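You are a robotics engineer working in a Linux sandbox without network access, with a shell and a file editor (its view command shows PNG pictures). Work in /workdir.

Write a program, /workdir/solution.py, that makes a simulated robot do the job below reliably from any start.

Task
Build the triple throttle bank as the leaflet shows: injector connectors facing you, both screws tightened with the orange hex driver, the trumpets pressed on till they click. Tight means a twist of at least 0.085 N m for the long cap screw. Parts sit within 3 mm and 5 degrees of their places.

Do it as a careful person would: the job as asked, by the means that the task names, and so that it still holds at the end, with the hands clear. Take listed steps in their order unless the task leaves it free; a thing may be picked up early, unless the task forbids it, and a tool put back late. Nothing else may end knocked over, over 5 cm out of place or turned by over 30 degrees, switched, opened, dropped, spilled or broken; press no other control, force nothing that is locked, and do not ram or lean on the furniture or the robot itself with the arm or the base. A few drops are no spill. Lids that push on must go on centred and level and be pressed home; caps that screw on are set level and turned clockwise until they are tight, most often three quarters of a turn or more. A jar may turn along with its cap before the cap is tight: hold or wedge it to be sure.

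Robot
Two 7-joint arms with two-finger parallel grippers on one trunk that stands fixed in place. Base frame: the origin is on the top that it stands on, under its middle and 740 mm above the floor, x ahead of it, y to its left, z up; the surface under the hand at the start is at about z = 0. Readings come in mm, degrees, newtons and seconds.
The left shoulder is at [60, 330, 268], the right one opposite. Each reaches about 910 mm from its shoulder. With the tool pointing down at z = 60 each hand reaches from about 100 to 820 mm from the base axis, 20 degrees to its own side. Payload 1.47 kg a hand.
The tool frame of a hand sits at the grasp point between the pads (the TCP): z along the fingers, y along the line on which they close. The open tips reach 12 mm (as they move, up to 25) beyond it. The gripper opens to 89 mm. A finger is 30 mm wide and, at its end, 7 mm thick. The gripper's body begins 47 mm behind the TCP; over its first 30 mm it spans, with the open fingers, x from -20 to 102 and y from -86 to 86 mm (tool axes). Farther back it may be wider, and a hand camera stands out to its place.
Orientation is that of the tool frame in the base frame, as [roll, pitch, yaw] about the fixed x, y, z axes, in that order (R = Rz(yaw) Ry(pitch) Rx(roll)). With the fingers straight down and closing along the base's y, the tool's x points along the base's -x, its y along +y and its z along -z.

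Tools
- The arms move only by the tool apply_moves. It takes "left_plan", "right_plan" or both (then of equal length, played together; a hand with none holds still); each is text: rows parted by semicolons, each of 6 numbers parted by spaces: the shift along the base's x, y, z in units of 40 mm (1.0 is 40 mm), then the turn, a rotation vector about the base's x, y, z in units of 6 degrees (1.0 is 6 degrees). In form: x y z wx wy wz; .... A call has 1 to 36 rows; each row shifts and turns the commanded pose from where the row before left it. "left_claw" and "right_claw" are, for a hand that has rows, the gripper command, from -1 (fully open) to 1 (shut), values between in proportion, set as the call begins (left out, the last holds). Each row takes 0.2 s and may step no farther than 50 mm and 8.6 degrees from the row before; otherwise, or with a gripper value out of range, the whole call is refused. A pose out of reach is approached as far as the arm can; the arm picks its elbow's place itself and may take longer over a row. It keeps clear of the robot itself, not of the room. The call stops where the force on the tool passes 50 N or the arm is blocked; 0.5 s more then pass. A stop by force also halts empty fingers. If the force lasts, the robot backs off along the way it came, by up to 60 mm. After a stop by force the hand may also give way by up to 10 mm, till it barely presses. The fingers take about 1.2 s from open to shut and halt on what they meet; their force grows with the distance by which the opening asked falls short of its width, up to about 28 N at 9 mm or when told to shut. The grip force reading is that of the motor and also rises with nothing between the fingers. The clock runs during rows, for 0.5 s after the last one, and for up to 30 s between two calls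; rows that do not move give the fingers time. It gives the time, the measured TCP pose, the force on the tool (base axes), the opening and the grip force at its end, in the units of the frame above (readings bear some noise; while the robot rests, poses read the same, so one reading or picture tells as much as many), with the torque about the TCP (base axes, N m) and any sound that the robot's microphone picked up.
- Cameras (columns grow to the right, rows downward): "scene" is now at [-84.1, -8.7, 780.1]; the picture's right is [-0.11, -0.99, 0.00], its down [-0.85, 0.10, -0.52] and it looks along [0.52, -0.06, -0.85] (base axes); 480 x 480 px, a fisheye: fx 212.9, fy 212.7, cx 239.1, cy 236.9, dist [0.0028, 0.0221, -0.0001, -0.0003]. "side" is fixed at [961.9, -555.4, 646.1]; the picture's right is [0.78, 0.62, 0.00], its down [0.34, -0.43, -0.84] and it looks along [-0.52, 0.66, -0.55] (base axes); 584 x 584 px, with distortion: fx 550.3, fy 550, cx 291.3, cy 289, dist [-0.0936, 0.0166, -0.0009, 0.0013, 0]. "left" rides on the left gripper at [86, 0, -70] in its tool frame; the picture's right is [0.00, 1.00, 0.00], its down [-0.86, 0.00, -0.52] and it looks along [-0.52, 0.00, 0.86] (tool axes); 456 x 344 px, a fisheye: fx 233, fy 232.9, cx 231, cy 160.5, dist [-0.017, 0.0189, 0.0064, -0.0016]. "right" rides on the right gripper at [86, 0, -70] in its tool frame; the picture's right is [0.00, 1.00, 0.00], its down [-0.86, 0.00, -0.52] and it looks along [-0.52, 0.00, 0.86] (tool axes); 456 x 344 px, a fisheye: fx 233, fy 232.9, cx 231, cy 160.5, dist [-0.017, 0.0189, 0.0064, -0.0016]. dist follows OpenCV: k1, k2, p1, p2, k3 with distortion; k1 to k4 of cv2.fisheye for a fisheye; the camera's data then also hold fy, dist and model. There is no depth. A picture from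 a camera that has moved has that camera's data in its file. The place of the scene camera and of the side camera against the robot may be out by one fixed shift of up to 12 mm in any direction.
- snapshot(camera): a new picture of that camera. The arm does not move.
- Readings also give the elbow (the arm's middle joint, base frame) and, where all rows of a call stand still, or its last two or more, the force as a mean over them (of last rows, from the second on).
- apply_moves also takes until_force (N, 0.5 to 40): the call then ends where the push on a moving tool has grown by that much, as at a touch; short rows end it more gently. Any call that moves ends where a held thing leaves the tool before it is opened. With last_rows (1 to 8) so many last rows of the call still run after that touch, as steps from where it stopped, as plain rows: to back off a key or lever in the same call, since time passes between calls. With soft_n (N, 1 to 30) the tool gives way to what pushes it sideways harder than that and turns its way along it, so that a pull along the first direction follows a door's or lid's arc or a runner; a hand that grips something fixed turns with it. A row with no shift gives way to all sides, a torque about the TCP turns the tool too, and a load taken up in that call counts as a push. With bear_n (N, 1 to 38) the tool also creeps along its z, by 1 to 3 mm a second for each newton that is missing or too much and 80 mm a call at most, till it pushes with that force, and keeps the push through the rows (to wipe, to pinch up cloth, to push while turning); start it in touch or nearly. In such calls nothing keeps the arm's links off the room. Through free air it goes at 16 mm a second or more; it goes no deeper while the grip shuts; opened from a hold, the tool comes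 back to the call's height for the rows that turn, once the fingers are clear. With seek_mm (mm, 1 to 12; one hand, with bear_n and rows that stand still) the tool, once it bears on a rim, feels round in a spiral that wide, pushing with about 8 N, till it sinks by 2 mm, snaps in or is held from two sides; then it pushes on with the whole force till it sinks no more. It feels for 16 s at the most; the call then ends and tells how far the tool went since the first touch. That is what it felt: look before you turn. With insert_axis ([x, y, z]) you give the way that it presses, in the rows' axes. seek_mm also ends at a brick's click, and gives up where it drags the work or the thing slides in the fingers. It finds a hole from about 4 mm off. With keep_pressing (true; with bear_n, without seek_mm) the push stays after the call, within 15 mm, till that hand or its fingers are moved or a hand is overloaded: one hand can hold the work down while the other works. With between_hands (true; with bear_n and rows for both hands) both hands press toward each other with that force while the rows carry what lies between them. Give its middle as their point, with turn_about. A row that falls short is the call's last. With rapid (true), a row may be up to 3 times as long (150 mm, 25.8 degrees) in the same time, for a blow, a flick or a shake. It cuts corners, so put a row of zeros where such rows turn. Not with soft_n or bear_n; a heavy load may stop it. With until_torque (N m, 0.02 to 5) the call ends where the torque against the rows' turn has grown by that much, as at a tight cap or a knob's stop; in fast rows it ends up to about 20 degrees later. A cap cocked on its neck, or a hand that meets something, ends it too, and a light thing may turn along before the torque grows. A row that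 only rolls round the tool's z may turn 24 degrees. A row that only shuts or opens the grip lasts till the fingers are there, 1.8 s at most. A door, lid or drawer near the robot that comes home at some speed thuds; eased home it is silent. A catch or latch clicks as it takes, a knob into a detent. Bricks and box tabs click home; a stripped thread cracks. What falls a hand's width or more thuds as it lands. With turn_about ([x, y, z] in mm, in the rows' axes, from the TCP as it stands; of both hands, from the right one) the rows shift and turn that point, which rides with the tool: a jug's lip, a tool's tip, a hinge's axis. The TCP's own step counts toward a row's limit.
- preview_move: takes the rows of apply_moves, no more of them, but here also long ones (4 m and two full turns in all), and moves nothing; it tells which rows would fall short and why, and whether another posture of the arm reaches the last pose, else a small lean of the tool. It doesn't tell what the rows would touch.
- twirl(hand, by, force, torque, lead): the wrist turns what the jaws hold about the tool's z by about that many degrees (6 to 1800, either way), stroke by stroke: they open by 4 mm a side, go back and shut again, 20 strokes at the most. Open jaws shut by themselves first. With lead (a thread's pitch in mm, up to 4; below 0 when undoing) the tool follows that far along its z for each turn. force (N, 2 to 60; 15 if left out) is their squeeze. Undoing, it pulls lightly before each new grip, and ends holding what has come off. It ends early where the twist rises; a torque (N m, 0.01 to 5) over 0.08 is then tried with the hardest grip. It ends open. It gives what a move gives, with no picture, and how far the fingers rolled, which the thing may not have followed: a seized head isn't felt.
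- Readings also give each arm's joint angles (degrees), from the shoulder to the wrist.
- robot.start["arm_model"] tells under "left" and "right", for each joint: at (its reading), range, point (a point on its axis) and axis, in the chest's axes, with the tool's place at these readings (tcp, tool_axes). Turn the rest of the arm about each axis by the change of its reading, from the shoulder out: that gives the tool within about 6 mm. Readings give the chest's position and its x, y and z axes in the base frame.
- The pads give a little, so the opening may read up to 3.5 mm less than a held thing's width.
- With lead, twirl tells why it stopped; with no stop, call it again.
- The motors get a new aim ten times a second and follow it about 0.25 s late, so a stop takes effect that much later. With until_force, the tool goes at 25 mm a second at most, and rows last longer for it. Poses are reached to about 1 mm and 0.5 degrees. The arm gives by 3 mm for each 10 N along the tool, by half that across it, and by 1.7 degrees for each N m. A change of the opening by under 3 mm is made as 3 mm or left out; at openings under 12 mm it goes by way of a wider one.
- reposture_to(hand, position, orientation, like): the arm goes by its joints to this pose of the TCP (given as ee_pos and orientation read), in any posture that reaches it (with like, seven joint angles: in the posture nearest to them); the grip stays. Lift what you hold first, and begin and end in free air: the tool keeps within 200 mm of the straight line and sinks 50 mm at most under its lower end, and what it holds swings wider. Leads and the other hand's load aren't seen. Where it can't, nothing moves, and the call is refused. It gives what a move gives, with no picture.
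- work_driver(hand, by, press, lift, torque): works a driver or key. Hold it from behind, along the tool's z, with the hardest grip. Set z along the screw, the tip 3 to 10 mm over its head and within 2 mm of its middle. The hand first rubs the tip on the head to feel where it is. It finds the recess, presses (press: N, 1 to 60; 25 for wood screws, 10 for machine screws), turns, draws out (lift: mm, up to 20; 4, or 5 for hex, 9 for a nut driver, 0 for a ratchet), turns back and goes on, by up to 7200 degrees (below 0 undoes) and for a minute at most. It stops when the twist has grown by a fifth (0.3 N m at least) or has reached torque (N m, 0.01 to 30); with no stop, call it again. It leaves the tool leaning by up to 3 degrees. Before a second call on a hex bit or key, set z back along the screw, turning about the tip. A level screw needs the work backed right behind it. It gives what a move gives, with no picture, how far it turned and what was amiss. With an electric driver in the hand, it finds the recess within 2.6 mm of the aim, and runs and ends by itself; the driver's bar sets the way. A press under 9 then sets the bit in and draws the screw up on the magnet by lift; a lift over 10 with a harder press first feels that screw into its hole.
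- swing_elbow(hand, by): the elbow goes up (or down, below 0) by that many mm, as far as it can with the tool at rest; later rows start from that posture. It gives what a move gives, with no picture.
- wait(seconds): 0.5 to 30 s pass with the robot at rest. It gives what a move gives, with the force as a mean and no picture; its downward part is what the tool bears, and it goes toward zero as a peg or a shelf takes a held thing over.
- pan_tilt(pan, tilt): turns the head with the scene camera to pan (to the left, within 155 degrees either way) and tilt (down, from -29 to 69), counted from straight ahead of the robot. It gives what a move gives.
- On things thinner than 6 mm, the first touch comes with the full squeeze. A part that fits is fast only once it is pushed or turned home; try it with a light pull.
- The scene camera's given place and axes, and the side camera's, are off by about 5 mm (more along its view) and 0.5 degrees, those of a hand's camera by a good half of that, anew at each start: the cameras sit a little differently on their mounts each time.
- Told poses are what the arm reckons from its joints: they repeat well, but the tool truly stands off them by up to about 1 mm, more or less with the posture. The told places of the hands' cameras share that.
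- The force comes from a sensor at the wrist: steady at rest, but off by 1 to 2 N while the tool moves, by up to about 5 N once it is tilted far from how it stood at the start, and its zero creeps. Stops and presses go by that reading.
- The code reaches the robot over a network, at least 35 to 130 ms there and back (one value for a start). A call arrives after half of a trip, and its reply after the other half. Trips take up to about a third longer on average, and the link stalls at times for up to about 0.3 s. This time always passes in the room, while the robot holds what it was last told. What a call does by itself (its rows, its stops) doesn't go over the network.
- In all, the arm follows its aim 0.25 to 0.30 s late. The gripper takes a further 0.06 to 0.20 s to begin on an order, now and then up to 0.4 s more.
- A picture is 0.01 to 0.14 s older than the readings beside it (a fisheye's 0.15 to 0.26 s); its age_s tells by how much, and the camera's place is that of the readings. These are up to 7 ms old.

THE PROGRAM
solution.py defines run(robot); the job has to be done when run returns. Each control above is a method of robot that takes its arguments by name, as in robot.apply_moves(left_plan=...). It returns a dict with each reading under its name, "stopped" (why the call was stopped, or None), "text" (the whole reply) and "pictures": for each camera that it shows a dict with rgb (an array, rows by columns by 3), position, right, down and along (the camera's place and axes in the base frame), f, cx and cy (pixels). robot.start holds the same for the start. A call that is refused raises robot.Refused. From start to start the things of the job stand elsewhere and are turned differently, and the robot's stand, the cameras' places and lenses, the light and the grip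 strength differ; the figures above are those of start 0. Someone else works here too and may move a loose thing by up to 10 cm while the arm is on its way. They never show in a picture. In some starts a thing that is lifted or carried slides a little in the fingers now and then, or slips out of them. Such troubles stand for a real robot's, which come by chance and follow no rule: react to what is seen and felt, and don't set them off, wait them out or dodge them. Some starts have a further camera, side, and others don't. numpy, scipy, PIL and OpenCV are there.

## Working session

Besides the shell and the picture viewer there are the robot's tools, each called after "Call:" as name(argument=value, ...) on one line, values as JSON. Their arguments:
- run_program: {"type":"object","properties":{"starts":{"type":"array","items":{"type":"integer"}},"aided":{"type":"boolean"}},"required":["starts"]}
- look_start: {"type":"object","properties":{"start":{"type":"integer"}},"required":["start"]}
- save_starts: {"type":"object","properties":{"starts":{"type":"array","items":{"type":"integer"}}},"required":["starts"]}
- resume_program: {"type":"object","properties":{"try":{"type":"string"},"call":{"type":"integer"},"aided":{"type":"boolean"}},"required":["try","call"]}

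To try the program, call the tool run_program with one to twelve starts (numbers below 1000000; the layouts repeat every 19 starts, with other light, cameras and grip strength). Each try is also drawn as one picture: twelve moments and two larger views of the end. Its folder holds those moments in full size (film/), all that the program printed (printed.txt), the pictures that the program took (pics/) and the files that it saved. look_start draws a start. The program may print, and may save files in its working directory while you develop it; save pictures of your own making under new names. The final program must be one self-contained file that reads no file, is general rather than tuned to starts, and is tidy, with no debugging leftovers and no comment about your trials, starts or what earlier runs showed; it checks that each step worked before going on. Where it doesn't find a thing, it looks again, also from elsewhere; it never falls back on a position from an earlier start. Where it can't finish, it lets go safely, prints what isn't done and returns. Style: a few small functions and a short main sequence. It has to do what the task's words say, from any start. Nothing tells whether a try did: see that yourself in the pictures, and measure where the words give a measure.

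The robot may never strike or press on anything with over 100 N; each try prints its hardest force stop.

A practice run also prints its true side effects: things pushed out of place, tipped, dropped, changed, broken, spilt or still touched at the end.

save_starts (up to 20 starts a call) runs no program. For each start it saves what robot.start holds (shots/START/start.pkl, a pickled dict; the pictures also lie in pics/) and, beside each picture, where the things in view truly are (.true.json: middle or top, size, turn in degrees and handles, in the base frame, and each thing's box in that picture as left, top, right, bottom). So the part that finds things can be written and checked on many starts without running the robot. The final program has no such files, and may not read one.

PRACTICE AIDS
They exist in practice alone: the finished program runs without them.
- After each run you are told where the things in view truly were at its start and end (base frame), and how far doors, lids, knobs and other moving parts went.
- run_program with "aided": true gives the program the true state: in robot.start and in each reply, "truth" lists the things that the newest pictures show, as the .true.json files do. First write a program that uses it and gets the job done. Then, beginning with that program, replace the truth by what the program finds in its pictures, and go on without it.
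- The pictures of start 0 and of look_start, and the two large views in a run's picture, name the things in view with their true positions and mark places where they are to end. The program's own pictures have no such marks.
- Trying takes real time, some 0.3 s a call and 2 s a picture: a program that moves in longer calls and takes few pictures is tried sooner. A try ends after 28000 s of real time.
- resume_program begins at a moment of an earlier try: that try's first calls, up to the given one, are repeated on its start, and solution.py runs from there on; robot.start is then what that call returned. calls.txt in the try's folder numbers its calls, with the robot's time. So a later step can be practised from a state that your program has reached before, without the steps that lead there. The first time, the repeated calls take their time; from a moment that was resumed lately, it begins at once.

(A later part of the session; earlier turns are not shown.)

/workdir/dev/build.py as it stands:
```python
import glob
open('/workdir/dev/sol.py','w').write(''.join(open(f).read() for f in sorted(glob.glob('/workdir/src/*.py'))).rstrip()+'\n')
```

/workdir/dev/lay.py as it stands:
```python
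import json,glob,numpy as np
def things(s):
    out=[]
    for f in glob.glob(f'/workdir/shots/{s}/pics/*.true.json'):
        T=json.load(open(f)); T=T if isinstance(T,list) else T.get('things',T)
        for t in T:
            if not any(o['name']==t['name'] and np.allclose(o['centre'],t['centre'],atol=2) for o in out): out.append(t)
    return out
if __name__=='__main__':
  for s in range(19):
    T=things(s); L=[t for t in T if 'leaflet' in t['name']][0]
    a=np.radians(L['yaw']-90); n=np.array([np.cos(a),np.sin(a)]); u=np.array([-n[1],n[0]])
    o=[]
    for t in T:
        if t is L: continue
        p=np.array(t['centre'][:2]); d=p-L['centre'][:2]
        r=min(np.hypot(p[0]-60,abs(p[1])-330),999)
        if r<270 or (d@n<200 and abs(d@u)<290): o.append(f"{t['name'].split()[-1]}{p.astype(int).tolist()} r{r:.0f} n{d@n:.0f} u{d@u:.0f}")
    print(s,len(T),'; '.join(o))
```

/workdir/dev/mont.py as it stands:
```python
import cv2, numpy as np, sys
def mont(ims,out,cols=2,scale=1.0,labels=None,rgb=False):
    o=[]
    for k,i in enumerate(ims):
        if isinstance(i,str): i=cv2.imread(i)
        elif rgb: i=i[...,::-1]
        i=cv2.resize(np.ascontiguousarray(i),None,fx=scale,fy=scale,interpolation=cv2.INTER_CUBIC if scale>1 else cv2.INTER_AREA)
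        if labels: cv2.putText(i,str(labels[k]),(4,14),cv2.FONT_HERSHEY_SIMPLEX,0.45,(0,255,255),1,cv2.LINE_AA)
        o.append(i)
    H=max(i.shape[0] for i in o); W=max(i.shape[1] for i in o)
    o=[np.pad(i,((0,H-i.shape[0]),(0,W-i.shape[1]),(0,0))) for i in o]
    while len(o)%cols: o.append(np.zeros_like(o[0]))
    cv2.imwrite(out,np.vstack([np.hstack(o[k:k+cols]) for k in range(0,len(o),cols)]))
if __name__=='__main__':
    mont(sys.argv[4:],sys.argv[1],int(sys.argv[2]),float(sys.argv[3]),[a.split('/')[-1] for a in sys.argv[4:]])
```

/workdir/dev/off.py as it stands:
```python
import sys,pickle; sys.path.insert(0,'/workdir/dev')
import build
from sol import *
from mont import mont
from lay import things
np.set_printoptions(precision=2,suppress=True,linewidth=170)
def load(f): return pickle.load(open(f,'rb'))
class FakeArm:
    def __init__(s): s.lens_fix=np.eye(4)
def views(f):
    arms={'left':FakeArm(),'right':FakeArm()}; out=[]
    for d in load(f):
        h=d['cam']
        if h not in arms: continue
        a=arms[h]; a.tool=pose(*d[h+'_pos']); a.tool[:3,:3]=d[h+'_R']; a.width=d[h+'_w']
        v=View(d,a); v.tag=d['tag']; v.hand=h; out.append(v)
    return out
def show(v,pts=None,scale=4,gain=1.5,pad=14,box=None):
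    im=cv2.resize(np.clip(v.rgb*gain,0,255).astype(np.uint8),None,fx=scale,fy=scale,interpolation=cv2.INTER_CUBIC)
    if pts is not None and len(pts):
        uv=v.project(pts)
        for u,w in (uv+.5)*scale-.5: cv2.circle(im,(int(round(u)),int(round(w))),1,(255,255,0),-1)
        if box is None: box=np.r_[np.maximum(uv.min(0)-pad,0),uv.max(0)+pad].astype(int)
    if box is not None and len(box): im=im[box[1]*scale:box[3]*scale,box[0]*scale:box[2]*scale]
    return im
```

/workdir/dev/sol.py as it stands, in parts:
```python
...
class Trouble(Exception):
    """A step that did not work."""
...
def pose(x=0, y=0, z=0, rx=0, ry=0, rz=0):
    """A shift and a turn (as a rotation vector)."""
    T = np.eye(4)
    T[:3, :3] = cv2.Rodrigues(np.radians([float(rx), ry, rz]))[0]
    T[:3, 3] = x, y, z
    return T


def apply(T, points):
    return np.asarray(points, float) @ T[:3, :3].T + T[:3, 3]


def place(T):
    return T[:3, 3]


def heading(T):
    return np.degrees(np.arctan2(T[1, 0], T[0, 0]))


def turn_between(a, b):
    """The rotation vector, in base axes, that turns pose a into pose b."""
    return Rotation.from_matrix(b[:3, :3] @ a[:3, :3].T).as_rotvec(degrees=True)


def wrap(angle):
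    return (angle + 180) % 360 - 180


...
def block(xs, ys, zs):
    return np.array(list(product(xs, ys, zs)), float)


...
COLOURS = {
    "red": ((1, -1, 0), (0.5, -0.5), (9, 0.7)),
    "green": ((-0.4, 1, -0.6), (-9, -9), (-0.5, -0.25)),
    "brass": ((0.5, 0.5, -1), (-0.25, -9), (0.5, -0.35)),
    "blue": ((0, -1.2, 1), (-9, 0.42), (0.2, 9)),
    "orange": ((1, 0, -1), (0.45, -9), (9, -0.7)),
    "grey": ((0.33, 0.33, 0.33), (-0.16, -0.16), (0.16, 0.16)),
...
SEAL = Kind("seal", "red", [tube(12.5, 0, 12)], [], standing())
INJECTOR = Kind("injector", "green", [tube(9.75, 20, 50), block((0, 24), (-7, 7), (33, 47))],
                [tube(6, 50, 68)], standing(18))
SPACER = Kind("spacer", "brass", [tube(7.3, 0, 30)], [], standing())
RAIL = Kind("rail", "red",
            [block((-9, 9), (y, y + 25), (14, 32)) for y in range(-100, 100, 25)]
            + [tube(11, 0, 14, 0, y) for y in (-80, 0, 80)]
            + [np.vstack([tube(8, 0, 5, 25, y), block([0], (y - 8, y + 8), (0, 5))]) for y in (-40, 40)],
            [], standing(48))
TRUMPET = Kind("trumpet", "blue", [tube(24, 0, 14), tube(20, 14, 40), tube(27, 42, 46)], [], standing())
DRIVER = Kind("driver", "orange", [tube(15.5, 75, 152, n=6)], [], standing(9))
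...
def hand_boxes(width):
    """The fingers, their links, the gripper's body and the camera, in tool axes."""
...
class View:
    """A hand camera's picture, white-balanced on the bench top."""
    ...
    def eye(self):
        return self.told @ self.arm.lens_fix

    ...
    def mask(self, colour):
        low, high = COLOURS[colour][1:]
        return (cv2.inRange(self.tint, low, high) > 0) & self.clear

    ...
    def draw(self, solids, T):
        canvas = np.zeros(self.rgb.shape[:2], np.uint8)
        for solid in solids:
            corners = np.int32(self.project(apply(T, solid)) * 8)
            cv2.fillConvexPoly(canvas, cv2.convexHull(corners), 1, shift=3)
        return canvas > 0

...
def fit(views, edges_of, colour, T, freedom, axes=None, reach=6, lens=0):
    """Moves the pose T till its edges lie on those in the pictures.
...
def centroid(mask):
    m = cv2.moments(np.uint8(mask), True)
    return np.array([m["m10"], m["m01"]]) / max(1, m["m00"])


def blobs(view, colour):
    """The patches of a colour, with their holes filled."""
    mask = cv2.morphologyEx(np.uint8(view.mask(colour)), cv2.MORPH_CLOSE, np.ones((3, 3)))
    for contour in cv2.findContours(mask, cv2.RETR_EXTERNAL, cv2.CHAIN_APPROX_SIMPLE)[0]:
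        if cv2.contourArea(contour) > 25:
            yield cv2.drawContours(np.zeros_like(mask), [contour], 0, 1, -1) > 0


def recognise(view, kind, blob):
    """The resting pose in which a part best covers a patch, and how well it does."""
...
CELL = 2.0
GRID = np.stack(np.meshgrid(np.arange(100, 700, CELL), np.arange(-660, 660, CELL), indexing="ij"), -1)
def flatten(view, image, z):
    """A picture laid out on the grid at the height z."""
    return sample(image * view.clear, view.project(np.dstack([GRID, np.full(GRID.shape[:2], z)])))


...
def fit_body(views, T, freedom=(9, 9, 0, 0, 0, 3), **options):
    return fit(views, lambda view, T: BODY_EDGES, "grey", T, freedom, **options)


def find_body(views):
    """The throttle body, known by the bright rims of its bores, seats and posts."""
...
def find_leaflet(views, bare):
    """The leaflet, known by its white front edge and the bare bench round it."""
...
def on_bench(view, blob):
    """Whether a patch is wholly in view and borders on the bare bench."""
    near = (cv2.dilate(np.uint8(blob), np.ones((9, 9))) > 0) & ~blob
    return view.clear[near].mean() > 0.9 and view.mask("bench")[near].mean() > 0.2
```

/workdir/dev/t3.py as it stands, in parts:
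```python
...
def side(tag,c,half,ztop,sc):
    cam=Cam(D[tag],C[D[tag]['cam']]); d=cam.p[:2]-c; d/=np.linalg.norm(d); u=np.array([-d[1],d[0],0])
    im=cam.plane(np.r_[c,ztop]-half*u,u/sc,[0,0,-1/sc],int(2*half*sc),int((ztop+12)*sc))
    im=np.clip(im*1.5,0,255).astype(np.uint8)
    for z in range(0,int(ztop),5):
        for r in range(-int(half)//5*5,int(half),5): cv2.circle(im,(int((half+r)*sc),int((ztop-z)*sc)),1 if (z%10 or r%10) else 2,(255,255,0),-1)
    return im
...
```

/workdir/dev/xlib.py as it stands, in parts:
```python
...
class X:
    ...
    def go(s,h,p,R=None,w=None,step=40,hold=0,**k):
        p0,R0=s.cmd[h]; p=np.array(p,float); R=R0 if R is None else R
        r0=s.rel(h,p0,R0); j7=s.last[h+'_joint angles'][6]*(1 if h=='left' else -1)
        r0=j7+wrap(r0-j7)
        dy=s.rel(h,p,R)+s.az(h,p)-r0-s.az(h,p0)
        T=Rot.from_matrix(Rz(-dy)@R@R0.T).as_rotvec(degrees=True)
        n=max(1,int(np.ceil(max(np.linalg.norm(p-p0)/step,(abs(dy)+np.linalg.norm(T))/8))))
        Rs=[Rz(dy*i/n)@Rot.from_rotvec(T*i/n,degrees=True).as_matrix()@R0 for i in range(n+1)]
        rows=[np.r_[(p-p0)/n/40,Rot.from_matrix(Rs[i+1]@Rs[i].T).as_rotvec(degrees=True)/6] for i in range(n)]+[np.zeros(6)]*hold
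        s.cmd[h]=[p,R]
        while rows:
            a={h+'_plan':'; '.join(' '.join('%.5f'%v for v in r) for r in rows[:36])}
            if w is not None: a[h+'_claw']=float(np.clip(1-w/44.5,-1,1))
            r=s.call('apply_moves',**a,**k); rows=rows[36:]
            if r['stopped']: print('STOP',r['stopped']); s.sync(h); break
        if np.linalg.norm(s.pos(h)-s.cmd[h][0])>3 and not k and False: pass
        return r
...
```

View /workdir/my/a.png

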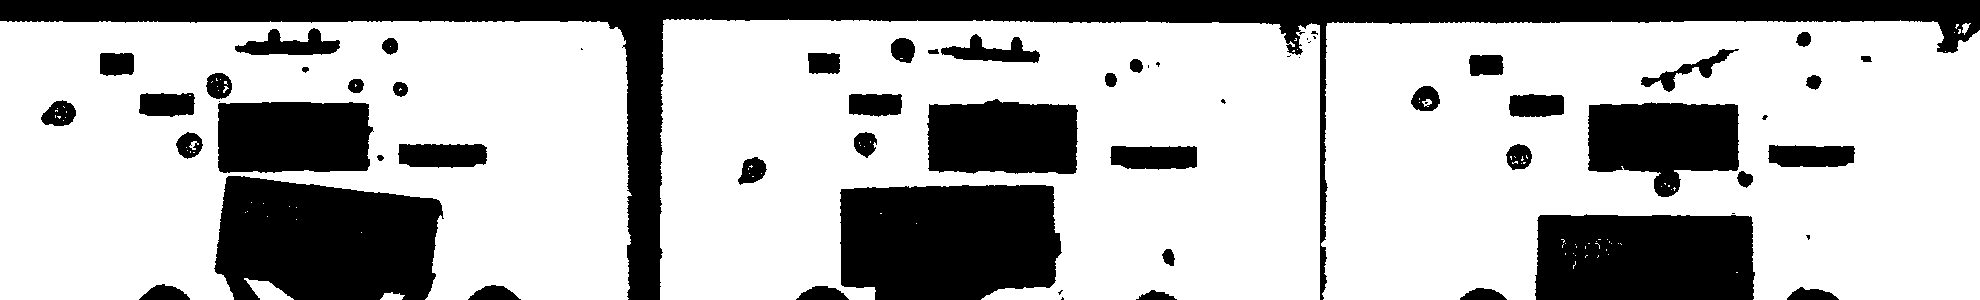

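```bash
cd /workdir && cat > src/e_arm.py <<'E'
# ---------------------------------------------------------------- the arms

CAMERA_MOUNT = np.array([86.2, 0, -70])
ELBOW_LIMIT = -45  # a sign hangs behind the robot


def down(x, y, z, yaw=0, lean=0):
    """A tool pose with the fingers down; with lean they point away from the camera's side."""
    return pose(x, y, z, rz=yaw) @ pose(rx=180) @ pose(ry=-lean)


def raised(T, by):
    return pose(z=by) @ T


def gap_to_boxes(points, boxes):
    low, high = np.transpose(boxes, (2, 0, 1))[:, :, None]
    beyond = np.maximum(low - points, points - high)
    return (norm(np.maximum(beyond, 0), axis=2) + np.minimum(beyond.max(2), 0)).min(initial=99)


def gap_to_rod(points, a, b, radius):
    along = np.clip((points - a) @ (b - a) / ((b - a) @ (b - a)), 0, 1)
    return norm(points - a - along[:, None] * (b - a), axis=1).min(initial=999) - radius


class Arm:
    def __init__(self, cell, name):
        self.cell, self.name, self.side = cell, name, 1 if name == "left" else -1
        model, chest = cell.reply["arm_model"][name], pose(*cell.reply["chest position"])
        chest[:3, :3] = np.transpose(cell.reply["chest axes"])
        self.angles0, self.tool0 = np.array(model["at"]), chest @ pose(*model["tcp"])
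        self.tool0[:3, :3] = chest[:3, :3] @ np.transpose(model["tool_axes"])
        self.points0 = apply(chest, model["point"])
        self.axes0 = model["axis"] @ chest[:3, :3].T / norm(model["axis"], axis=1, keepdims=True)
        self.lens_fix, self.offsets, self.load = np.eye(4), [], []

    def read(self, what):
        return np.array(self.cell.reply[f"{self.name}_{what}"], float)

    @property
    def width(self):
        return float(self.read("width"))

    @property
    def tool(self):
        """The tool's pose, in the frame of the camera's readings."""
        T = pose(*(self.read("ee_pos") - np.mean(self.offsets or [0], 0)))
        T[:3, :3] = Rotation.from_euler("xyz", self.read("orientation"), degrees=True).as_matrix()
        return T

    def azimuth(self, T):
        x, y, _ = place(T) - self.points0[1]
        return np.degrees(np.arctan2(y, x))

    def joints(self, angles):
        """The tool's pose and each joint's point and axis."""
        T, points, axes = np.eye(4), [], []
        for point, axis, angle in zip(self.points0, self.axes0, angles - self.angles0):
            points.append(apply(T, point))
            axes.append(T[:3, :3] @ axis)
            turn = pose(0, 0, 0, *axis * angle)
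            turn[:3, 3] = point - apply(turn, point)
            T = T @ turn
        return T @ self.tool0, np.array(points), np.array(axes)

    def solve(self, tool, first):
        """The joint angles for a tool pose with the first joint given, if there are any."""
        inward = -self.side * self.azimuth(tool)
        q = np.array([first, 0, inward - first, 125, 0, 55, inward + self.side * heading(tool)])
        for _ in range(25):
            T, points, axes = self.joints(q)
            error = np.r_[(place(tool) - place(T)) / 5, turn_between(T, tool)]
            if abs(error).max() < 0.03:
                q = wrap(q)
                return q if (abs(q) < (120, 65, 110, 172, 90, 140, 162)).all() else None
            J = np.c_[np.radians(np.cross(axes, place(T) - points)) / 5, axes][1:].T
            step = np.linalg.solve(J.T @ J + 1e-3 * np.eye(6), J.T @ error)
            q[1:] += step * min(1, 25 / abs(step).max())
        return None

    def hand_room(self, tool, width=None):
        """The gap between the hand, with what it holds, and the things on the bench."""
        points = apply(inv(tool), self.cell.obstacles)
        points = points[norm(points, axis=1) < 220]
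        return gap_to_boxes(points, hand_boxes(self.width if width is None else width) + self.load)

    def link_room(self, angles):
        """The gap between the arm's links and the tall things round it."""
        tool, p, a = self.joints(angles)
        upper = (p[2] - p[1]) / norm(p[2] - p[1])
        rods = [(p[1], p[1] - 75 * a[1], 55), (p[1] - 65 * a[1], p[1] + 170 * upper, 55),
                (p[1] + 170 * upper, p[3], 58), (p[3], p[4], 52),
                (p[4] - 45 * a[5], p[4] + 45 * a[5], 48), (p[4], apply(tool, (0, 0, -240)), 48),
                (*apply(tool, [(0, 0, -150), (0, 0, -260)]), 46)]
        tall = self.cell.obstacles[self.cell.obstacles[:, 2] > 110]
        return min(p[3, 0] - ELBOW_LIMIT + 15, *(gap_to_rod(tall, *rod) for rod in rods))

    def posture(self, tool):
        """The usual joint angles for a tool pose, or others that leave the links more room."""
        usual, best = max(25 * self.side, -0.6 * self.side * self.azimuth(tool)), (0, None)
        for first in usual + np.array([0, 20, -20, 40, 60, -40, 80]):
            q = self.solve(tool, first)
            if q is not None:
                best = max(best, (self.link_room(q), q), key=lambda b: b[0])
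            if best[0] > 15:
                break
        return best[1]

    def way_room(self, way):
        """The least gap on a way by the joints, its two ends apart."""
        stops = np.vstack([np.linspace(a, b, 3 + int(abs(b - a).max() / 3))
                           for a, b in zip(way, way[1:])])
        tools = [self.joints(q)[0] for q in stops]
        low = 25 + max([box[2][1] for box in self.load], default=0)
        gaps = [min(self.hand_room(T), self.link_room(q) + 5, T[2, 3] - low) for T, q in zip(tools, stops)]
        for end in (0, -1):
            gaps[:] = [max(g, 20) if g > min(gaps[end], 8) - 1 and norm(place(T) - place(tools[end])) < 40
                       else g for g, T in zip(gaps, tools)]
        return min(gaps)

    def routes(self, goal):
        yield [goal]
        for z in (150, 200, 260, 340):
            start, end = ([raised(T, z - T[2, 3])] * int(z > T[2, 3] + 10) for T in (self.tool, goal))
            yield start + end + [goal]
            yield start + [down(420, 330 * self.side, z)] + end + [goal]

    def travel(self, goal):
        """Goes to a pose by the first route that is well clear of everything."""
        best = (2, None, None)
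        for route in self.routes(goal):
            way = [self.read("joint angles"), *map(self.posture, route)]
            if all(q is not None for q in way):
                best = max(best, (self.way_room(way), route, way[1:]), key=lambda b: b[0])
            if best[0] > 17:
                break
        if best[1] is None:
            raise Trouble(f"the {self.name} hand has no free way to {place(goal).round()}")
        for T, q in zip(*best[1:]):
            angles = Rotation.from_matrix(T[:3, :3]).as_euler("xyz", degrees=True)
            if self.cell.call("reposture_to", hand=self.name, position=place(T).tolist(),
                              orientation=angles.tolist(), like=q.tolist()):
                raise Trouble(self.cell.reply["stopped"])

    def move(self, goal, step=30, **options):
        """Goes straight to a pose; tells why it stopped, if it did."""
        shift, turn = place(goal) - place(self.tool), turn_between(self.tool, goal)
        rows = 1 + int(max(norm(shift) / step, norm(turn) / 8))
        row = " ".join(f"{v:.5f}" for v in np.r_[shift / 40, turn / 6] / rows)
        return self.cell.call("apply_moves", **{f"{self.name}_plan": ";".join([row] * rows)}, **options)

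    def grip(self, width):
        claw = float(np.clip(1 - width / 44.5, -1, 1))
        self.cell.call("apply_moves", **{f"{self.name}_plan": "0 0 0 0 0 0", f"{self.name}_claw": claw})

    def look(self):
        self.cell.call("wait", seconds=0.5)
        picture = self.cell.robot.snapshot(camera=self.name)["pictures"][self.name]
        self.offsets.append(self.read("ee_pos") + self.tool[:3, :3] @ CAMERA_MOUNT - picture["position"])
        return View(picture, self)

    def view_pose(self, point, yaw, distance, lean=0):
        """The tool pose from which the camera sees a point from nearly above."""
        T = down(0, 0, 0, yaw, lean)
        return pose(*(point - apply(T, CAMERA_MOUNT + distance * np.array([-0.3, 0, 0.95])))) @ T

    def park(self):
        goal = down(420, 470 * self.side, 320)
        if norm(place(goal) - place(self.tool)) > 10:
            self.travel(goal)


E
cat > src/f_cell.py <<'E'
# ---------------------------------------------------------------- what is known of the bench

Part = namedtuple("Part", "kind pose score")
Fixture = namedtuple("Fixture", "pose size")
LOOSE = (RAIL, TRUMPET, DRIVER, INJECTOR, SEAL, SPACER)
SURVEY = [(400, 420), (560, 420), (560, 100), (400, 100)]


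def sheet(xs, ys, z, spacing=8):
    return block(*(np.linspace(a, b, 2 + int((b - a) / spacing)) for a, b in (xs, ys)), [z])


BODY_TOP = np.vstack([sheet((-85, 47), (-150, 150), 12), sheet((-74, -26), (-134, 134), 84),
                      sheet((-26, 37), (-97, 97), 66)])
LEAFLET_FACE = np.vstack([sheet((-96, 96), (-210, 210), 4, 12),
                          apply(pose(96, ry=60), sheet((-306, 0), (-210, 210), 0, 12))])


def corners(kind):
    return np.vstack(kind.solids + kind.hiding)


def within(T, points, half_x, half_y):
    local = apply(inv(T), points)
    return (abs(local[..., 0]) < half_x) & (abs(local[..., 1]) < half_y)


class Cell:
    """The robot and its picture of the bench."""

    def __init__(self, robot):
        self.robot, self.reply = robot, robot.start
        self.arms = [Arm(self, "right"), Arm(self, "left")]
        self.body = self.leaflet = None
        self.parts, self.built, self.fixtures = [], [], []
        self.bare = np.zeros(GRID.shape[:2], bool)
        self.update_obstacles()

    def call(self, control, **arguments):
        try:
            self.reply = getattr(self.robot, control)(**arguments)
        except self.robot.Refused as refusal:
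            raise Trouble(str(refusal)) from None
        return self.reply["stopped"]

    def arm_for(self, T):
        """The arm on the side of a pose, with the other one out of its way."""
        arm, other = self.arms[::-1] if T[1, 3] > 0 else self.arms
        other.park()
        return arm

    def update_obstacles(self, without=None):
        clouds = [apply(p.pose, corners(p.kind)) for p in self.parts + self.built if p is not without]
        clouds += [apply(f.pose, sheet(*np.outer(f.size, (-0.5, 0.5)), 32)) for f in self.fixtures]
        clouds += [apply(T, cloud) for T, cloud in ((self.body, BODY_TOP), (self.leaflet, LEAFLET_FACE))
                   if T is not None]
        self.obstacles = np.vstack(clouds + [np.empty((0, 3))])

    def taken(self, points, margin):
        """Which points lie under the body or the leaflet."""
        return (within(self.body @ pose(-19), points, 66 + margin, 150 + margin)
                | within(self.leaflet, points, 96 + margin, 210 + margin))

    def note(self, view):
        """Brings the list of loose parts up to date with a picture."""
        bench = view.mask("bench")
        drawn = [view.draw(p.kind.solids, p.pose) for p in self.parts]
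        self.parts = [p for p, d in zip(self.parts, drawn) if d.sum() < 30 or bench[d].mean() < 0.75]
        for kind in LOOSE:
            for blob in blobs(view, kind.colour):
                score, T = recognise(view, kind, blob) if on_bench(view, blob) else (0, None)
                if score < 0.55 or self.taken(place(T), -3) or (abs(place(T))[:2] > 700).any():
                    continue
                rivals = [p for p in self.parts if p.kind.colour == kind.colour and
                          norm((apply(p.pose, corners(p.kind)) - place(T))[:, :2], axis=1).min() < 18
                          or p.kind is kind and norm(place(p.pose) - place(T)) < 30]
                score -= norm(place(view.eye) - place(T)) / 1000
                if all(p.kind is kind and p.score < score or kind is RAIL is not p.kind for p in rivals):
                    self.parts = [p for p in self.parts if not any(p is r for r in rivals)]
                    self.parts.append(Part(kind, T, score))
        self.update_obstacles()

    def find_fixtures(self):
        """Whatever else stands on the bench, as boxes."""
        points = np.dstack([GRID, np.zeros(GRID.shape[:2])])
        covered = np.uint8(~self.bare & ~self.taken(points, 8))
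        for part in self.parts:
            if part.kind is not DRIVER:
                cells = (apply(part.pose, corners(part.kind))[:, :2] - GRID[0, 0]) / CELL
                cv2.fillConvexPoly(covered, cv2.convexHull(np.int32(cells[:, ::-1])), 0)
        covered = cv2.morphologyEx(covered, cv2.MORPH_OPEN, np.ones((9, 9)))
        self.fixtures = []
        for contour in cv2.findContours(covered, cv2.RETR_EXTERNAL, cv2.CHAIN_APPROX_SIMPLE)[0]:
            middle, size, angle = cv2.minAreaRect(np.float32(GRID[0, 0] + CELL * contour[:, 0, ::-1]))
            if 25 < min(size) and max(size) < 250 and 250 < middle[0] < 640:
                self.fixtures.append(Fixture(pose(*middle, rz=angle), np.array(size)))
        self.update_obstacles()

    def sweep(self, arm, spots):
        views = []
        for x, y in spots:
            arm.travel(down(x, y * arm.side, 300))
            views.append(arm.look())
        return views

    def map_bench(self, views):
        self.bare = np.max([flatten(view, view.mask("bench"), 0) for view in views], 0) > 0.5
        self.leaflet = find_leaflet(views, self.bare)
        self.update_obstacles()

    def calibrate(self, arm, body):
        """Fits the camera's mount, and the body as this arm sees it, from several sides."""
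        views = []
        for yaw, distance in ((-70, 170), (0, 125), (70, 170), (0, 210)):
            arm.travel(arm.view_pose(apply(body, (-15, 0, 70)), yaw, distance))
            views.append(arm.look())
        for reach in (8, 3):
            body, share = fit_body(views, body, reach=reach, lens=1)
        if share < 0.6:
            raise Trouble("the throttle body is not seen clearly")
        arm.body = self.body = body

    def survey(self):
        """Each hand looks over its side of the bench and is calibrated on the body."""
        views = []
        self.arms[1].park()
        for arm in self.arms:
            own = self.sweep(arm, SURVEY)
            body = find_body(own)
            if body is None:
                own += self.sweep(arm, [(480, 260), (480, -60), (580, -60)])
                body = find_body(own)
            if body is None:
                raise Trouble("the throttle body was not found")
            views += own
            self.body = body
            self.map_bench(views)
            self.calibrate(arm, body)
            arm.park()
        self.map_bench(views)
        if self.leaflet is None:
            raise Trouble("the leaflet was not found, so the arms cannot keep clear of it")
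        for view in views:
            self.note(view)
        self.find_fixtures()


E
cat > dev/rec.py <<'E'
"""Recording proxy for development."""
import pickle,sys
class Rec:
    def __init__(s,robot): s._r=robot; s.start=robot.start; s.Refused=robot.Refused; s.log=[('start',{},robot.start)]; s.truth=robot.start.get('truth')
    def __getattr__(s,name):
        f=getattr(s._r,name)
        def g(**k):
            try: r=f(**k)
            except s.Refused as e: s.log.append((name,k,str(e))); raise
            s.log.append((name,k,dict(r))); return r
        return g
    def save(s): pickle.dump(s.log,open('calls.pkl','wb'))
class Refused(Exception): pass
class Done(BaseException): pass
class Replay:
    Refused=Refused
    def __init__(s,f,stop=None): s.log=pickle.load(open(f,'rb')); s.start=s.log[0][2]; s.i=0; s.stop=stop or len(s.log)-1
    def __getattr__(s,name):
        def g(**k):
            s.i+=1
            if s.i>s.stop: raise Done()
            n,kk,r=s.log[s.i]
            if n!=name: print('DIVERGED at',s.i,n,name); raise Done()
            if isinstance(r,str): raise Refused(r)
            return r
        return g
E
python3 dev/build.py
cat > solution.py <<'E'
import sys; sys.path.insert(0,'/workdir/dev')
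from sol import *
from rec import Rec
import pickle,time
np.set_printoptions(precision=1,suppress=True,linewidth=170)
def run(robot):
    robot=Rec(robot); c=Cell(robot); out=[]
    try:
        t=time.time(); c.survey(); print('survey',c.reply['clock'],time.time()-t)
        for a in c.arms: print(a.name,place(a.body),heading(a.body),place(a.lens_fix))
        for p in c.parts: print(p.kind.name,place(p.pose)[:2],round(heading(p.pose)),round(p.score,2),end='; ')
        for f in c.fixtures: print(place(f.pose),f.size,end='; ')
        def views(name,p,z,L):
            arm=c.arm_for(p)
            for yaw,d,lean in L:
                T=arm.view_pose(apply(p,(0,0,z)),yaw,d,lean)
                while arm.hand_room(T)<15: T=raised(T,10)
                if arm.posture(T) is None: continue
                arm.travel(T); v=arm.look(); out.append((name,p,v.arm.name,v.tool,robot.log[-1][2]['pictures'][arm.name],arm.lens_fix))
        g=lambda K:max([p for p in c.parts if p.kind is K],key=lambda p:p.pose[0,3]).pose
        views('inj',g(INJECTOR),40,[(a,130,0) for a in(-90,0,90)]+[(a,130,35) for a in(-90,-45,0,45,90)])
        views('spacer',g(SPACER),30,[(a,130,0) for a in(-70,0,70)])
        views('rail',g(RAIL),20,[(a,150,0) for a in(-90,0,90)]+[(a,170,35) for a in(-90,0,90)])
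        views('driver',g(DRIVER),140,[(a,130,0) for a in(-90,0,90)]+[(a,160,40) for a in(-90,0,90)])
        views('trumpet',g(TRUMPET),30,[(a,150,0) for a in(-70,70)]+[(0,150,40)])
        f=min(c.fixtures,key=lambda f:abs(max(f.size)-105)).pose
        views('screws',f,55,[(a,125,0) for a in(-90,0,90)]+[(a,140,30) for a in(-90,0)])
    finally:
        robot.save(); pickle.dump(out,open('close.pkl','wb'))
E
```

```text
(no output)
```

Call:
run_program(starts=[3])

```text
start 3: the program crashed; ended at 127 s after 98 calls; force stops 0; side effects: none; picture: runs/011_start3/film.png
truly, at the start (base frame, mm): seat seal middle [451.0, -241.0, 6.0], turned 105.0 degrees; rail injector middle [497.0, -150.0, 34.0], turned -72.0 degrees; seat seal middle [587.0, -240.0, 6.0], turned 65.0 degrees; rail injector middle [539.0, -432.0, 34.0], turned -89.0 degrees; seat seal middle [345.0, -168.0, 6.0], turned -84.0 degrees; rail injector middle [538.0, -200.0, 34.0], turned 153.0 degrees; rail spacer middle [505.0, 16.0, 15.0], turned -158.0 degrees; rail spacer middle [457.0, -200.0, 15.0], turned 83.0 degrees; fuel rail middle [593.0, 4.0, 16.0], turned 101.0 degrees; long cap screw middle [490.0, 203.0, 30.0], turned 90.0 degrees; long cap screw middle [490.0, 247.0, 30.0], turned 90.0 degrees; intake trumpet middle [480.0, 342.0, 23.0], turned -141.0 degrees; intake trumpet middle [315.0, 335.0, 23.0], turned -102.0 degrees; intake trumpet middle [569.0, 183.0, 23.0], turned -147.0 degrees; large hex driver middle [570.0, 325.0, 80.0], turned 90.0 degrees; triple bank leaflet middle [195.0, 41.0, 133.0], turned 97.0 degrees
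truly, at the end (base frame, mm): seat seal middle [451.0, -241.0, 6.0], turned 105.0 degrees; rail injector middle [497.0, -150.0, 34.0], turned -72.0 degrees; seat seal middle [587.0, -240.0, 6.0], turned 65.0 degrees; rail injector middle [539.0, -432.0, 34.0], turned -89.0 degrees; seat seal middle [345.0, -168.0, 6.0], turned -84.0 degrees; rail injector middle [538.0, -200.0, 34.0], turned 153.0 degrees; rail spacer middle [505.0, 16.0, 15.0], turned -158.0 degrees; rail spacer middle [457.0, -200.0, 15.0], turned 83.0 degrees; fuel rail middle [593.0, 4.0, 16.0], turned 101.0 degrees; long cap screw middle [490.0, 203.0, 30.0], turned 90.0 degrees; long cap screw middle [490.0, 247.0, 30.0], turned 90.0 degrees; intake trumpet middle [480.0, 342.0, 23.0], turned -141.0 degrees; intake trumpet middle [315.0, 335.0, 23.0], turned -102.0 degrees; intake trumpet middle [569.0, 183.0, 23.0], turned -147.0 degrees; large hex driver middle [570.0, 325.0, 80.0], turned 90.0 degrees; triple bank leaflet middle [195.0, 41.0, 133.0], turned 97.0 degrees
survey 64.3 50.672208309173584
right [450.7 -24.9  -0. ] 0.6660330771763365 [-1.3  0.7  0.4]
left [449.5 -24.8  -0. ] 0.2557324640418233 [ 3.1  2.3 -8. ]
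spacer [ 454.5 -195. ] 0 0.19; injector [ 502.4 -151. ] 180 0.29; injector [ 534.2 -209.8] 80 0.21; rail [583.8 -10.8] 15 0.39; injector [ 551.2 -428.9] -140 0.18; seal [ 588.5 -239.6] 0 0.47; seal [ 346.1 -169.3] 0 0.45; seal [ 453.4 -241. ] 0 0.46; spacer [503.8  19.8] 0 0.3; trumpet [315.5 335.3] 0 0.53; trumpet [480.1 342.7] 0 0.58; trumpet [567.4 182.8] 0 0.56; [568. 326.   0.] [64. 36.]; [486. 225.   0.] [106.  44.]; [ 388. -326.    0.] [172.  44.]; Traceback (most recent call last):
  File "<frozen runpy>", line 203, in _run_module_as_main
  File "<frozen runpy>", line 88, in _run_code
  File "solution.py", line 24, in run
    views('driver',g(DRIVER),140,[(a,130,0) for a in(-90,0,90)]+[(a,160,40) for a in(-90,0,90)])
                   ~^^^^^^^^
  File "solution.py", line 20, in <lambda>
    g=lambda K:max([p for p in c.parts if p.kind is K],key=lambda p:p.pose[0,3]).pose
               ~~~^^^^^^^^^^^^^^^^^^^^^^^^^^^^^^^^^^^^^^^^^^^^^^^^^^^^^^^^^^^^^^
ValueError: max() iterable argument is empty
```

```bash
cd /workdir && cat >> dev/off.py <<'E'
from rec import Replay,Done
import sol
def replay(run,fn=None,stop=None):
    r=Replay(f'/workdir/runs/{run}/calls.pkl',stop); V=[]; c=Cell(r); old=Arm.look
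    def look(s):
        v=old(s); v.i=r.i; v.hand=s.name; V.append(v); return v
    Arm.look=look
    try: (fn or Cell.survey)(c)
    except Done: pass
    finally: Arm.look=old
    return c,V
E
cat > dev/t9.py <<'E'
from off import *
import time; t=time.time()
c,V=replay('011_start3'); print(time.time()-t)
for v in V[8:12]:
    for b in blobs(v,'orange'):
        s,T=recognise(v,DRIVER,b); print(v.i,b.sum(),centroid(b),on_bench(v,b),s,None if T is None else place(T))
for v in V[12:]: print(fit_body([v],c.arms[1].body,reach=3)[1],place(fit_body([v],c.arms[1].body,(9,9,9,0,0,0),reach=3)[0]))
mont([show(v,None,1,1.2)*np.where(v.clear,1,0.5)[...,None] for v in V[8:]],'my/a.png',4,1,rgb=True)
E
python3 dev/t9.py
```

```text
3.2409963607788086
29 64 [111.5  188.22] False 0 None
32 66 [150.62 273.8 ] False 0 None
32 554 [308.99 106.22] False 0.5187265917602997 [570.66 324.36   0.  ]
35 575 [ 66.46 112.87] False 0.5891393442622951 [567.78 327.01   0.  ]
38 79 [56.72  3.47] False 0 None
0.9022727272727272 [449.46 -24.8   -0.09]
0.9132149901380671 [449.52 -24.82   0.1 ]
0.8936605316973415 [449.47 -24.86  -0.06]
0.9112426035502958 [449.39 -24.82  -0.18][ WARN:0@3.618] global loadsave.cpp:1063 imwrite_ Unsupported depth image for selected encoder is fallbacked to CV_8U.
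```

View /workdir/my/a.png

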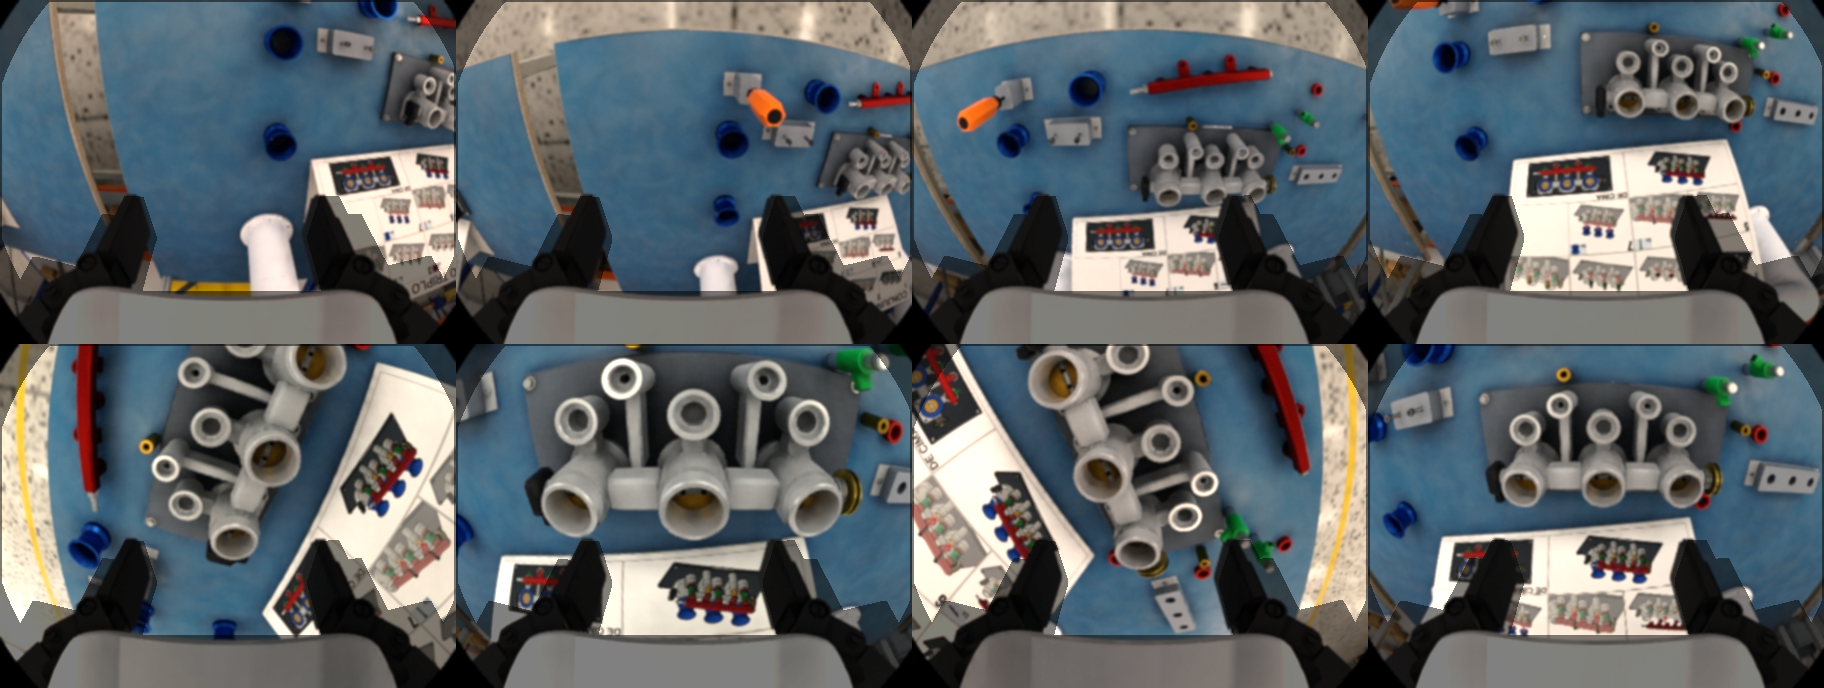

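```bash
cd /workdir && python3 - <<'E'
import re
p='src/b_things.py'; s=open(p).read()
s=s.replace('(0.5, -0.5), (9, 0.7))','(0.4, -0.5), (9, 0.7))').replace('(-0.25, -9), (0.5, -0.35))','(-0.3, -9), (0.6, -0.3))').replace('(0.45, -9), (9, -0.7))','(0.3, -9), (9, -0.25))')
open(p,'w').write(s)
p='src/d_search.py'; s=open(p).read()
s=s.replace('np.ones((9, 9))) > 0) & ~blob','np.ones((13, 13))) > 0) & ~blob')
open(p,'w').write(s)
E
python3 dev/t9.py 2>&1 | head -8
```

```text
[ WARN:0@3.592] global loadsave.cpp:1063 imwrite_ Unsupported depth image for selected encoder is fallbacked to CV_8U.
3.250309467315674
29 304 [220.32 287.68] False 0.11206896551724138 [-15.34 438.92   0.  ]
29 59 [112.49 210.17] False 0 None
29 192 [109.99 187.71] False 0 None
32 110 [151.36 274.35] False 0 None
32 75 [110.25 207.92] False 0 None
32 909 [310.3  107.56] True 0.840297121634169 [568.48 322.65   0.  ]
```

Call:
run_program(starts=[4])

```text
start 4: the program ran to its end; ended at 206 s after 150 calls; force stops 0; side effects: none; picture: runs/012_start4/film.png
truly, at the start (base frame, mm): seat seal middle [599.0, -99.0, 6.0], turned 42.0 degrees; rail injector middle [447.0, -211.0, 34.0], turned 135.0 degrees; seat seal middle [575.0, -480.0, 6.0], turned 2.0 degrees; rail injector middle [333.0, -167.0, 34.0], turned 47.0 degrees; seat seal middle [566.0, -172.0, 6.0], turned -50.0 degrees; rail injector middle [476.0, -459.0, 34.0], turned 70.0 degrees; rail spacer middle [542.0, -32.0, 15.0], turned -157.0 degrees; rail spacer middle [526.0, -317.0, 15.0], turned -35.0 degrees; fuel rail middle [574.0, 114.0, 16.0], turned 88.0 degrees; long cap screw middle [490.0, 203.0, 30.0], turned 90.0 degrees; long cap screw middle [490.0, 247.0, 30.0], turned 90.0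 degrees; intake trumpet middle [372.0, 252.0, 23.0], turned -99.0 degrees; intake trumpet middle [563.0, 434.0, 23.0], turned -134.0 degrees; intake trumpet middle [424.0, 331.0, 23.0], turned -167.0 degrees; triple bank leaflet middle [185.0, -23.0, 133.0], turned 88.0 degrees; large hex driver middle [570.0, 325.0, 80.0], turned 90.0 degrees
truly, at the end (base frame, mm): seat seal middle [599.0, -99.0, 6.0], turned 42.0 degrees; rail injector middle [447.0, -211.0, 34.0], turned 135.0 degrees; seat seal middle [575.0, -480.0, 6.0], turned 2.0 degrees; rail injector middle [333.0, -167.0, 34.0], turned 47.0 degrees; seat seal middle [566.0, -172.0, 6.0], turned -50.0 degrees; rail injector middle [476.0, -459.0, 34.0], turned 70.0 degrees; rail spacer middle [542.0, -32.0, 15.0], turned -157.0 degrees; rail spacer middle [526.0, -317.0, 15.0], turned -35.0 degrees; fuel rail middle [622.0, 77.0, 16.0], turned 87.0 degrees; long cap screw middle [490.0, 203.0, 30.0], turned 90.0 degrees; long cap screw middle [490.0, 247.0, 30.0], turned 90.0 degrees; intake trumpet middle [372.0, 252.0, 23.0], turned -99.0 degrees; intake trumpet middle [563.0, 434.0, 23.0], turned -134.0 degrees; intake trumpet middle [424.0, 331.0, 23.0], turned -167.0 degrees; large hex driver middle [570.0, 325.0, 80.0], turned 90.0 degrees; triple bank leaflet middle [191.0, -13.0, 133.0], turned 88.0 degrees
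survey 69.2 44.54322123527527
right [450.  -26.2   0. ] 0.9078928013823472 [-2.2 -0.1  2.2]
left [450.  -23.9  -0. ] -0.41009630162245464 [-0.5  1.5  0.5]
injector [ 439.  -218.1] 60 0.28; spacer [ 524.3 -313.3] 0 0.23; injector [ 470.4 -458.9] 0 0.22; seal [ 575.3 -480.7] 0 0.59; spacer [ 365.2 -116. ] 0 -0.0; rail [558.5 100.2] 0 0.41; seal [ 566.5 -173. ] 0 0.49; seal [598.5 -99.5] 0 0.59; spacer [538.8 -32.1] 0 0.18; injector [ 329.  -163.1] -40 0.24; trumpet [423.5 332.7] 0 0.59; trumpet [563.5 434.9] 0 0.58; driver [567.8 323.9] 40 0.47; seal [297.  660.9] 0 -0.19; trumpet [372.8 253.2] 0 0.54; [568. 326.   0.] [64. 32.]; [486. 226.   0.] [104.  36.]; [ 387. -327.    0.] [170.  42.];
```

```bash
cd /workdir && cat > dev/t10.py <<'E'
from off import *
c,V=replay('012_start4')
print(place(c.leaflet),heading(c.leaflet))
c.leaflet=pose(185,-23,rz=-2); c.parts=[]; c.update_obstacles()
L=load('runs/012_start4/calls.pkl'); prev=L[0][2]
E=np.array([[[96,y,2],[96,y+10,2]] for y in range(-200,200,10)]+[[apply(pose(96,ry=60),(-d,210,0)),apply(pose(96,ry=60),(-d-10,210,0))] for d in range(0,200,10)]+[[apply(pose(96,ry=60),(-d-10,-210,0)),apply(pose(96,ry=60),(-d,-210,0))] for d in range(0,200,10)],float)
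for i,(n,k,r) in enumerate(L):
    if n=='reposture_to':
        a=c.arms[k['hand']=='left']; q0,q1=(np.array(x[a.name+'_joint angles']) for x in (prev,r))
        g=min(a.link_room(q) for q in np.linspace(q0,q1,20))
        if g<45: print(i,a.name,q0.round(),q1.round(),round(g))
    if 'clock' in r: prev=r
for v in V:
    for e in (E,E[:,::-1]):
        T,q=fit([v],lambda v,T:e,'grey',c.leaflet,(20,20,0,0,0,3),reach=12)
        if q>0.6: print(v.i,v.hand,place(T)[:2].round(),round(heading(T),1),round(q,2),end=' | ')
E
python3 dev/t10.py
```

```text
[178. -26.   0.] -1.0
2 right [  61.  -25.  -23.  121.  -10.   82. -139.] [ -9. -25.  -5. 129.  -2.  76. -12.] 44
5 right [ -8. -25.  -5. 129.  -2.  76. -12.] [ -6.   6.  -4.  98.   0.  76. -10.] 45
27 left [ 23. -23. -36. 120. -14.  80.  -9.] [ 22. -29. -29. 129. -14.  78.  -1.] 33
30 left [ 22. -29. -30. 129. -14.  78.  -1.] [ 24.   7. -37.  98.   4.  76. -14.] 33
4 right [176. -25.] -1.3 1.0 | 7 right [177. -23.] -1.3 0.88 | 10 right [182. -32.] -1.3 0.96 | 13 right [180. -27.] -1.5 0.92 | 13 right [173. -24.] -0.2 0.72 | 16 right [184. -25.] -1.4 0.98 | 19 right [184. -25.] -1.2 0.76 | 22 right [183. -33.] -1.5 1.0 | 25 right [184. -26.] -1.4 0.91 | 29 left [182. -23.] -2.2 1.0 | 32 left [182. -29.] -2.2 1.0 | 35 left [185. -18.] -2.2 0.92 | 38 left [184. -21.] -2.1 0.91 | 41 left [186. -16.] -2.2 0.98 | 44 left [186. -17.] -2.0 0.74 | 47 left [186. -24.] -2.1 1.0 | 50 left [186. -17.] -2.2 0.88 | 
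```

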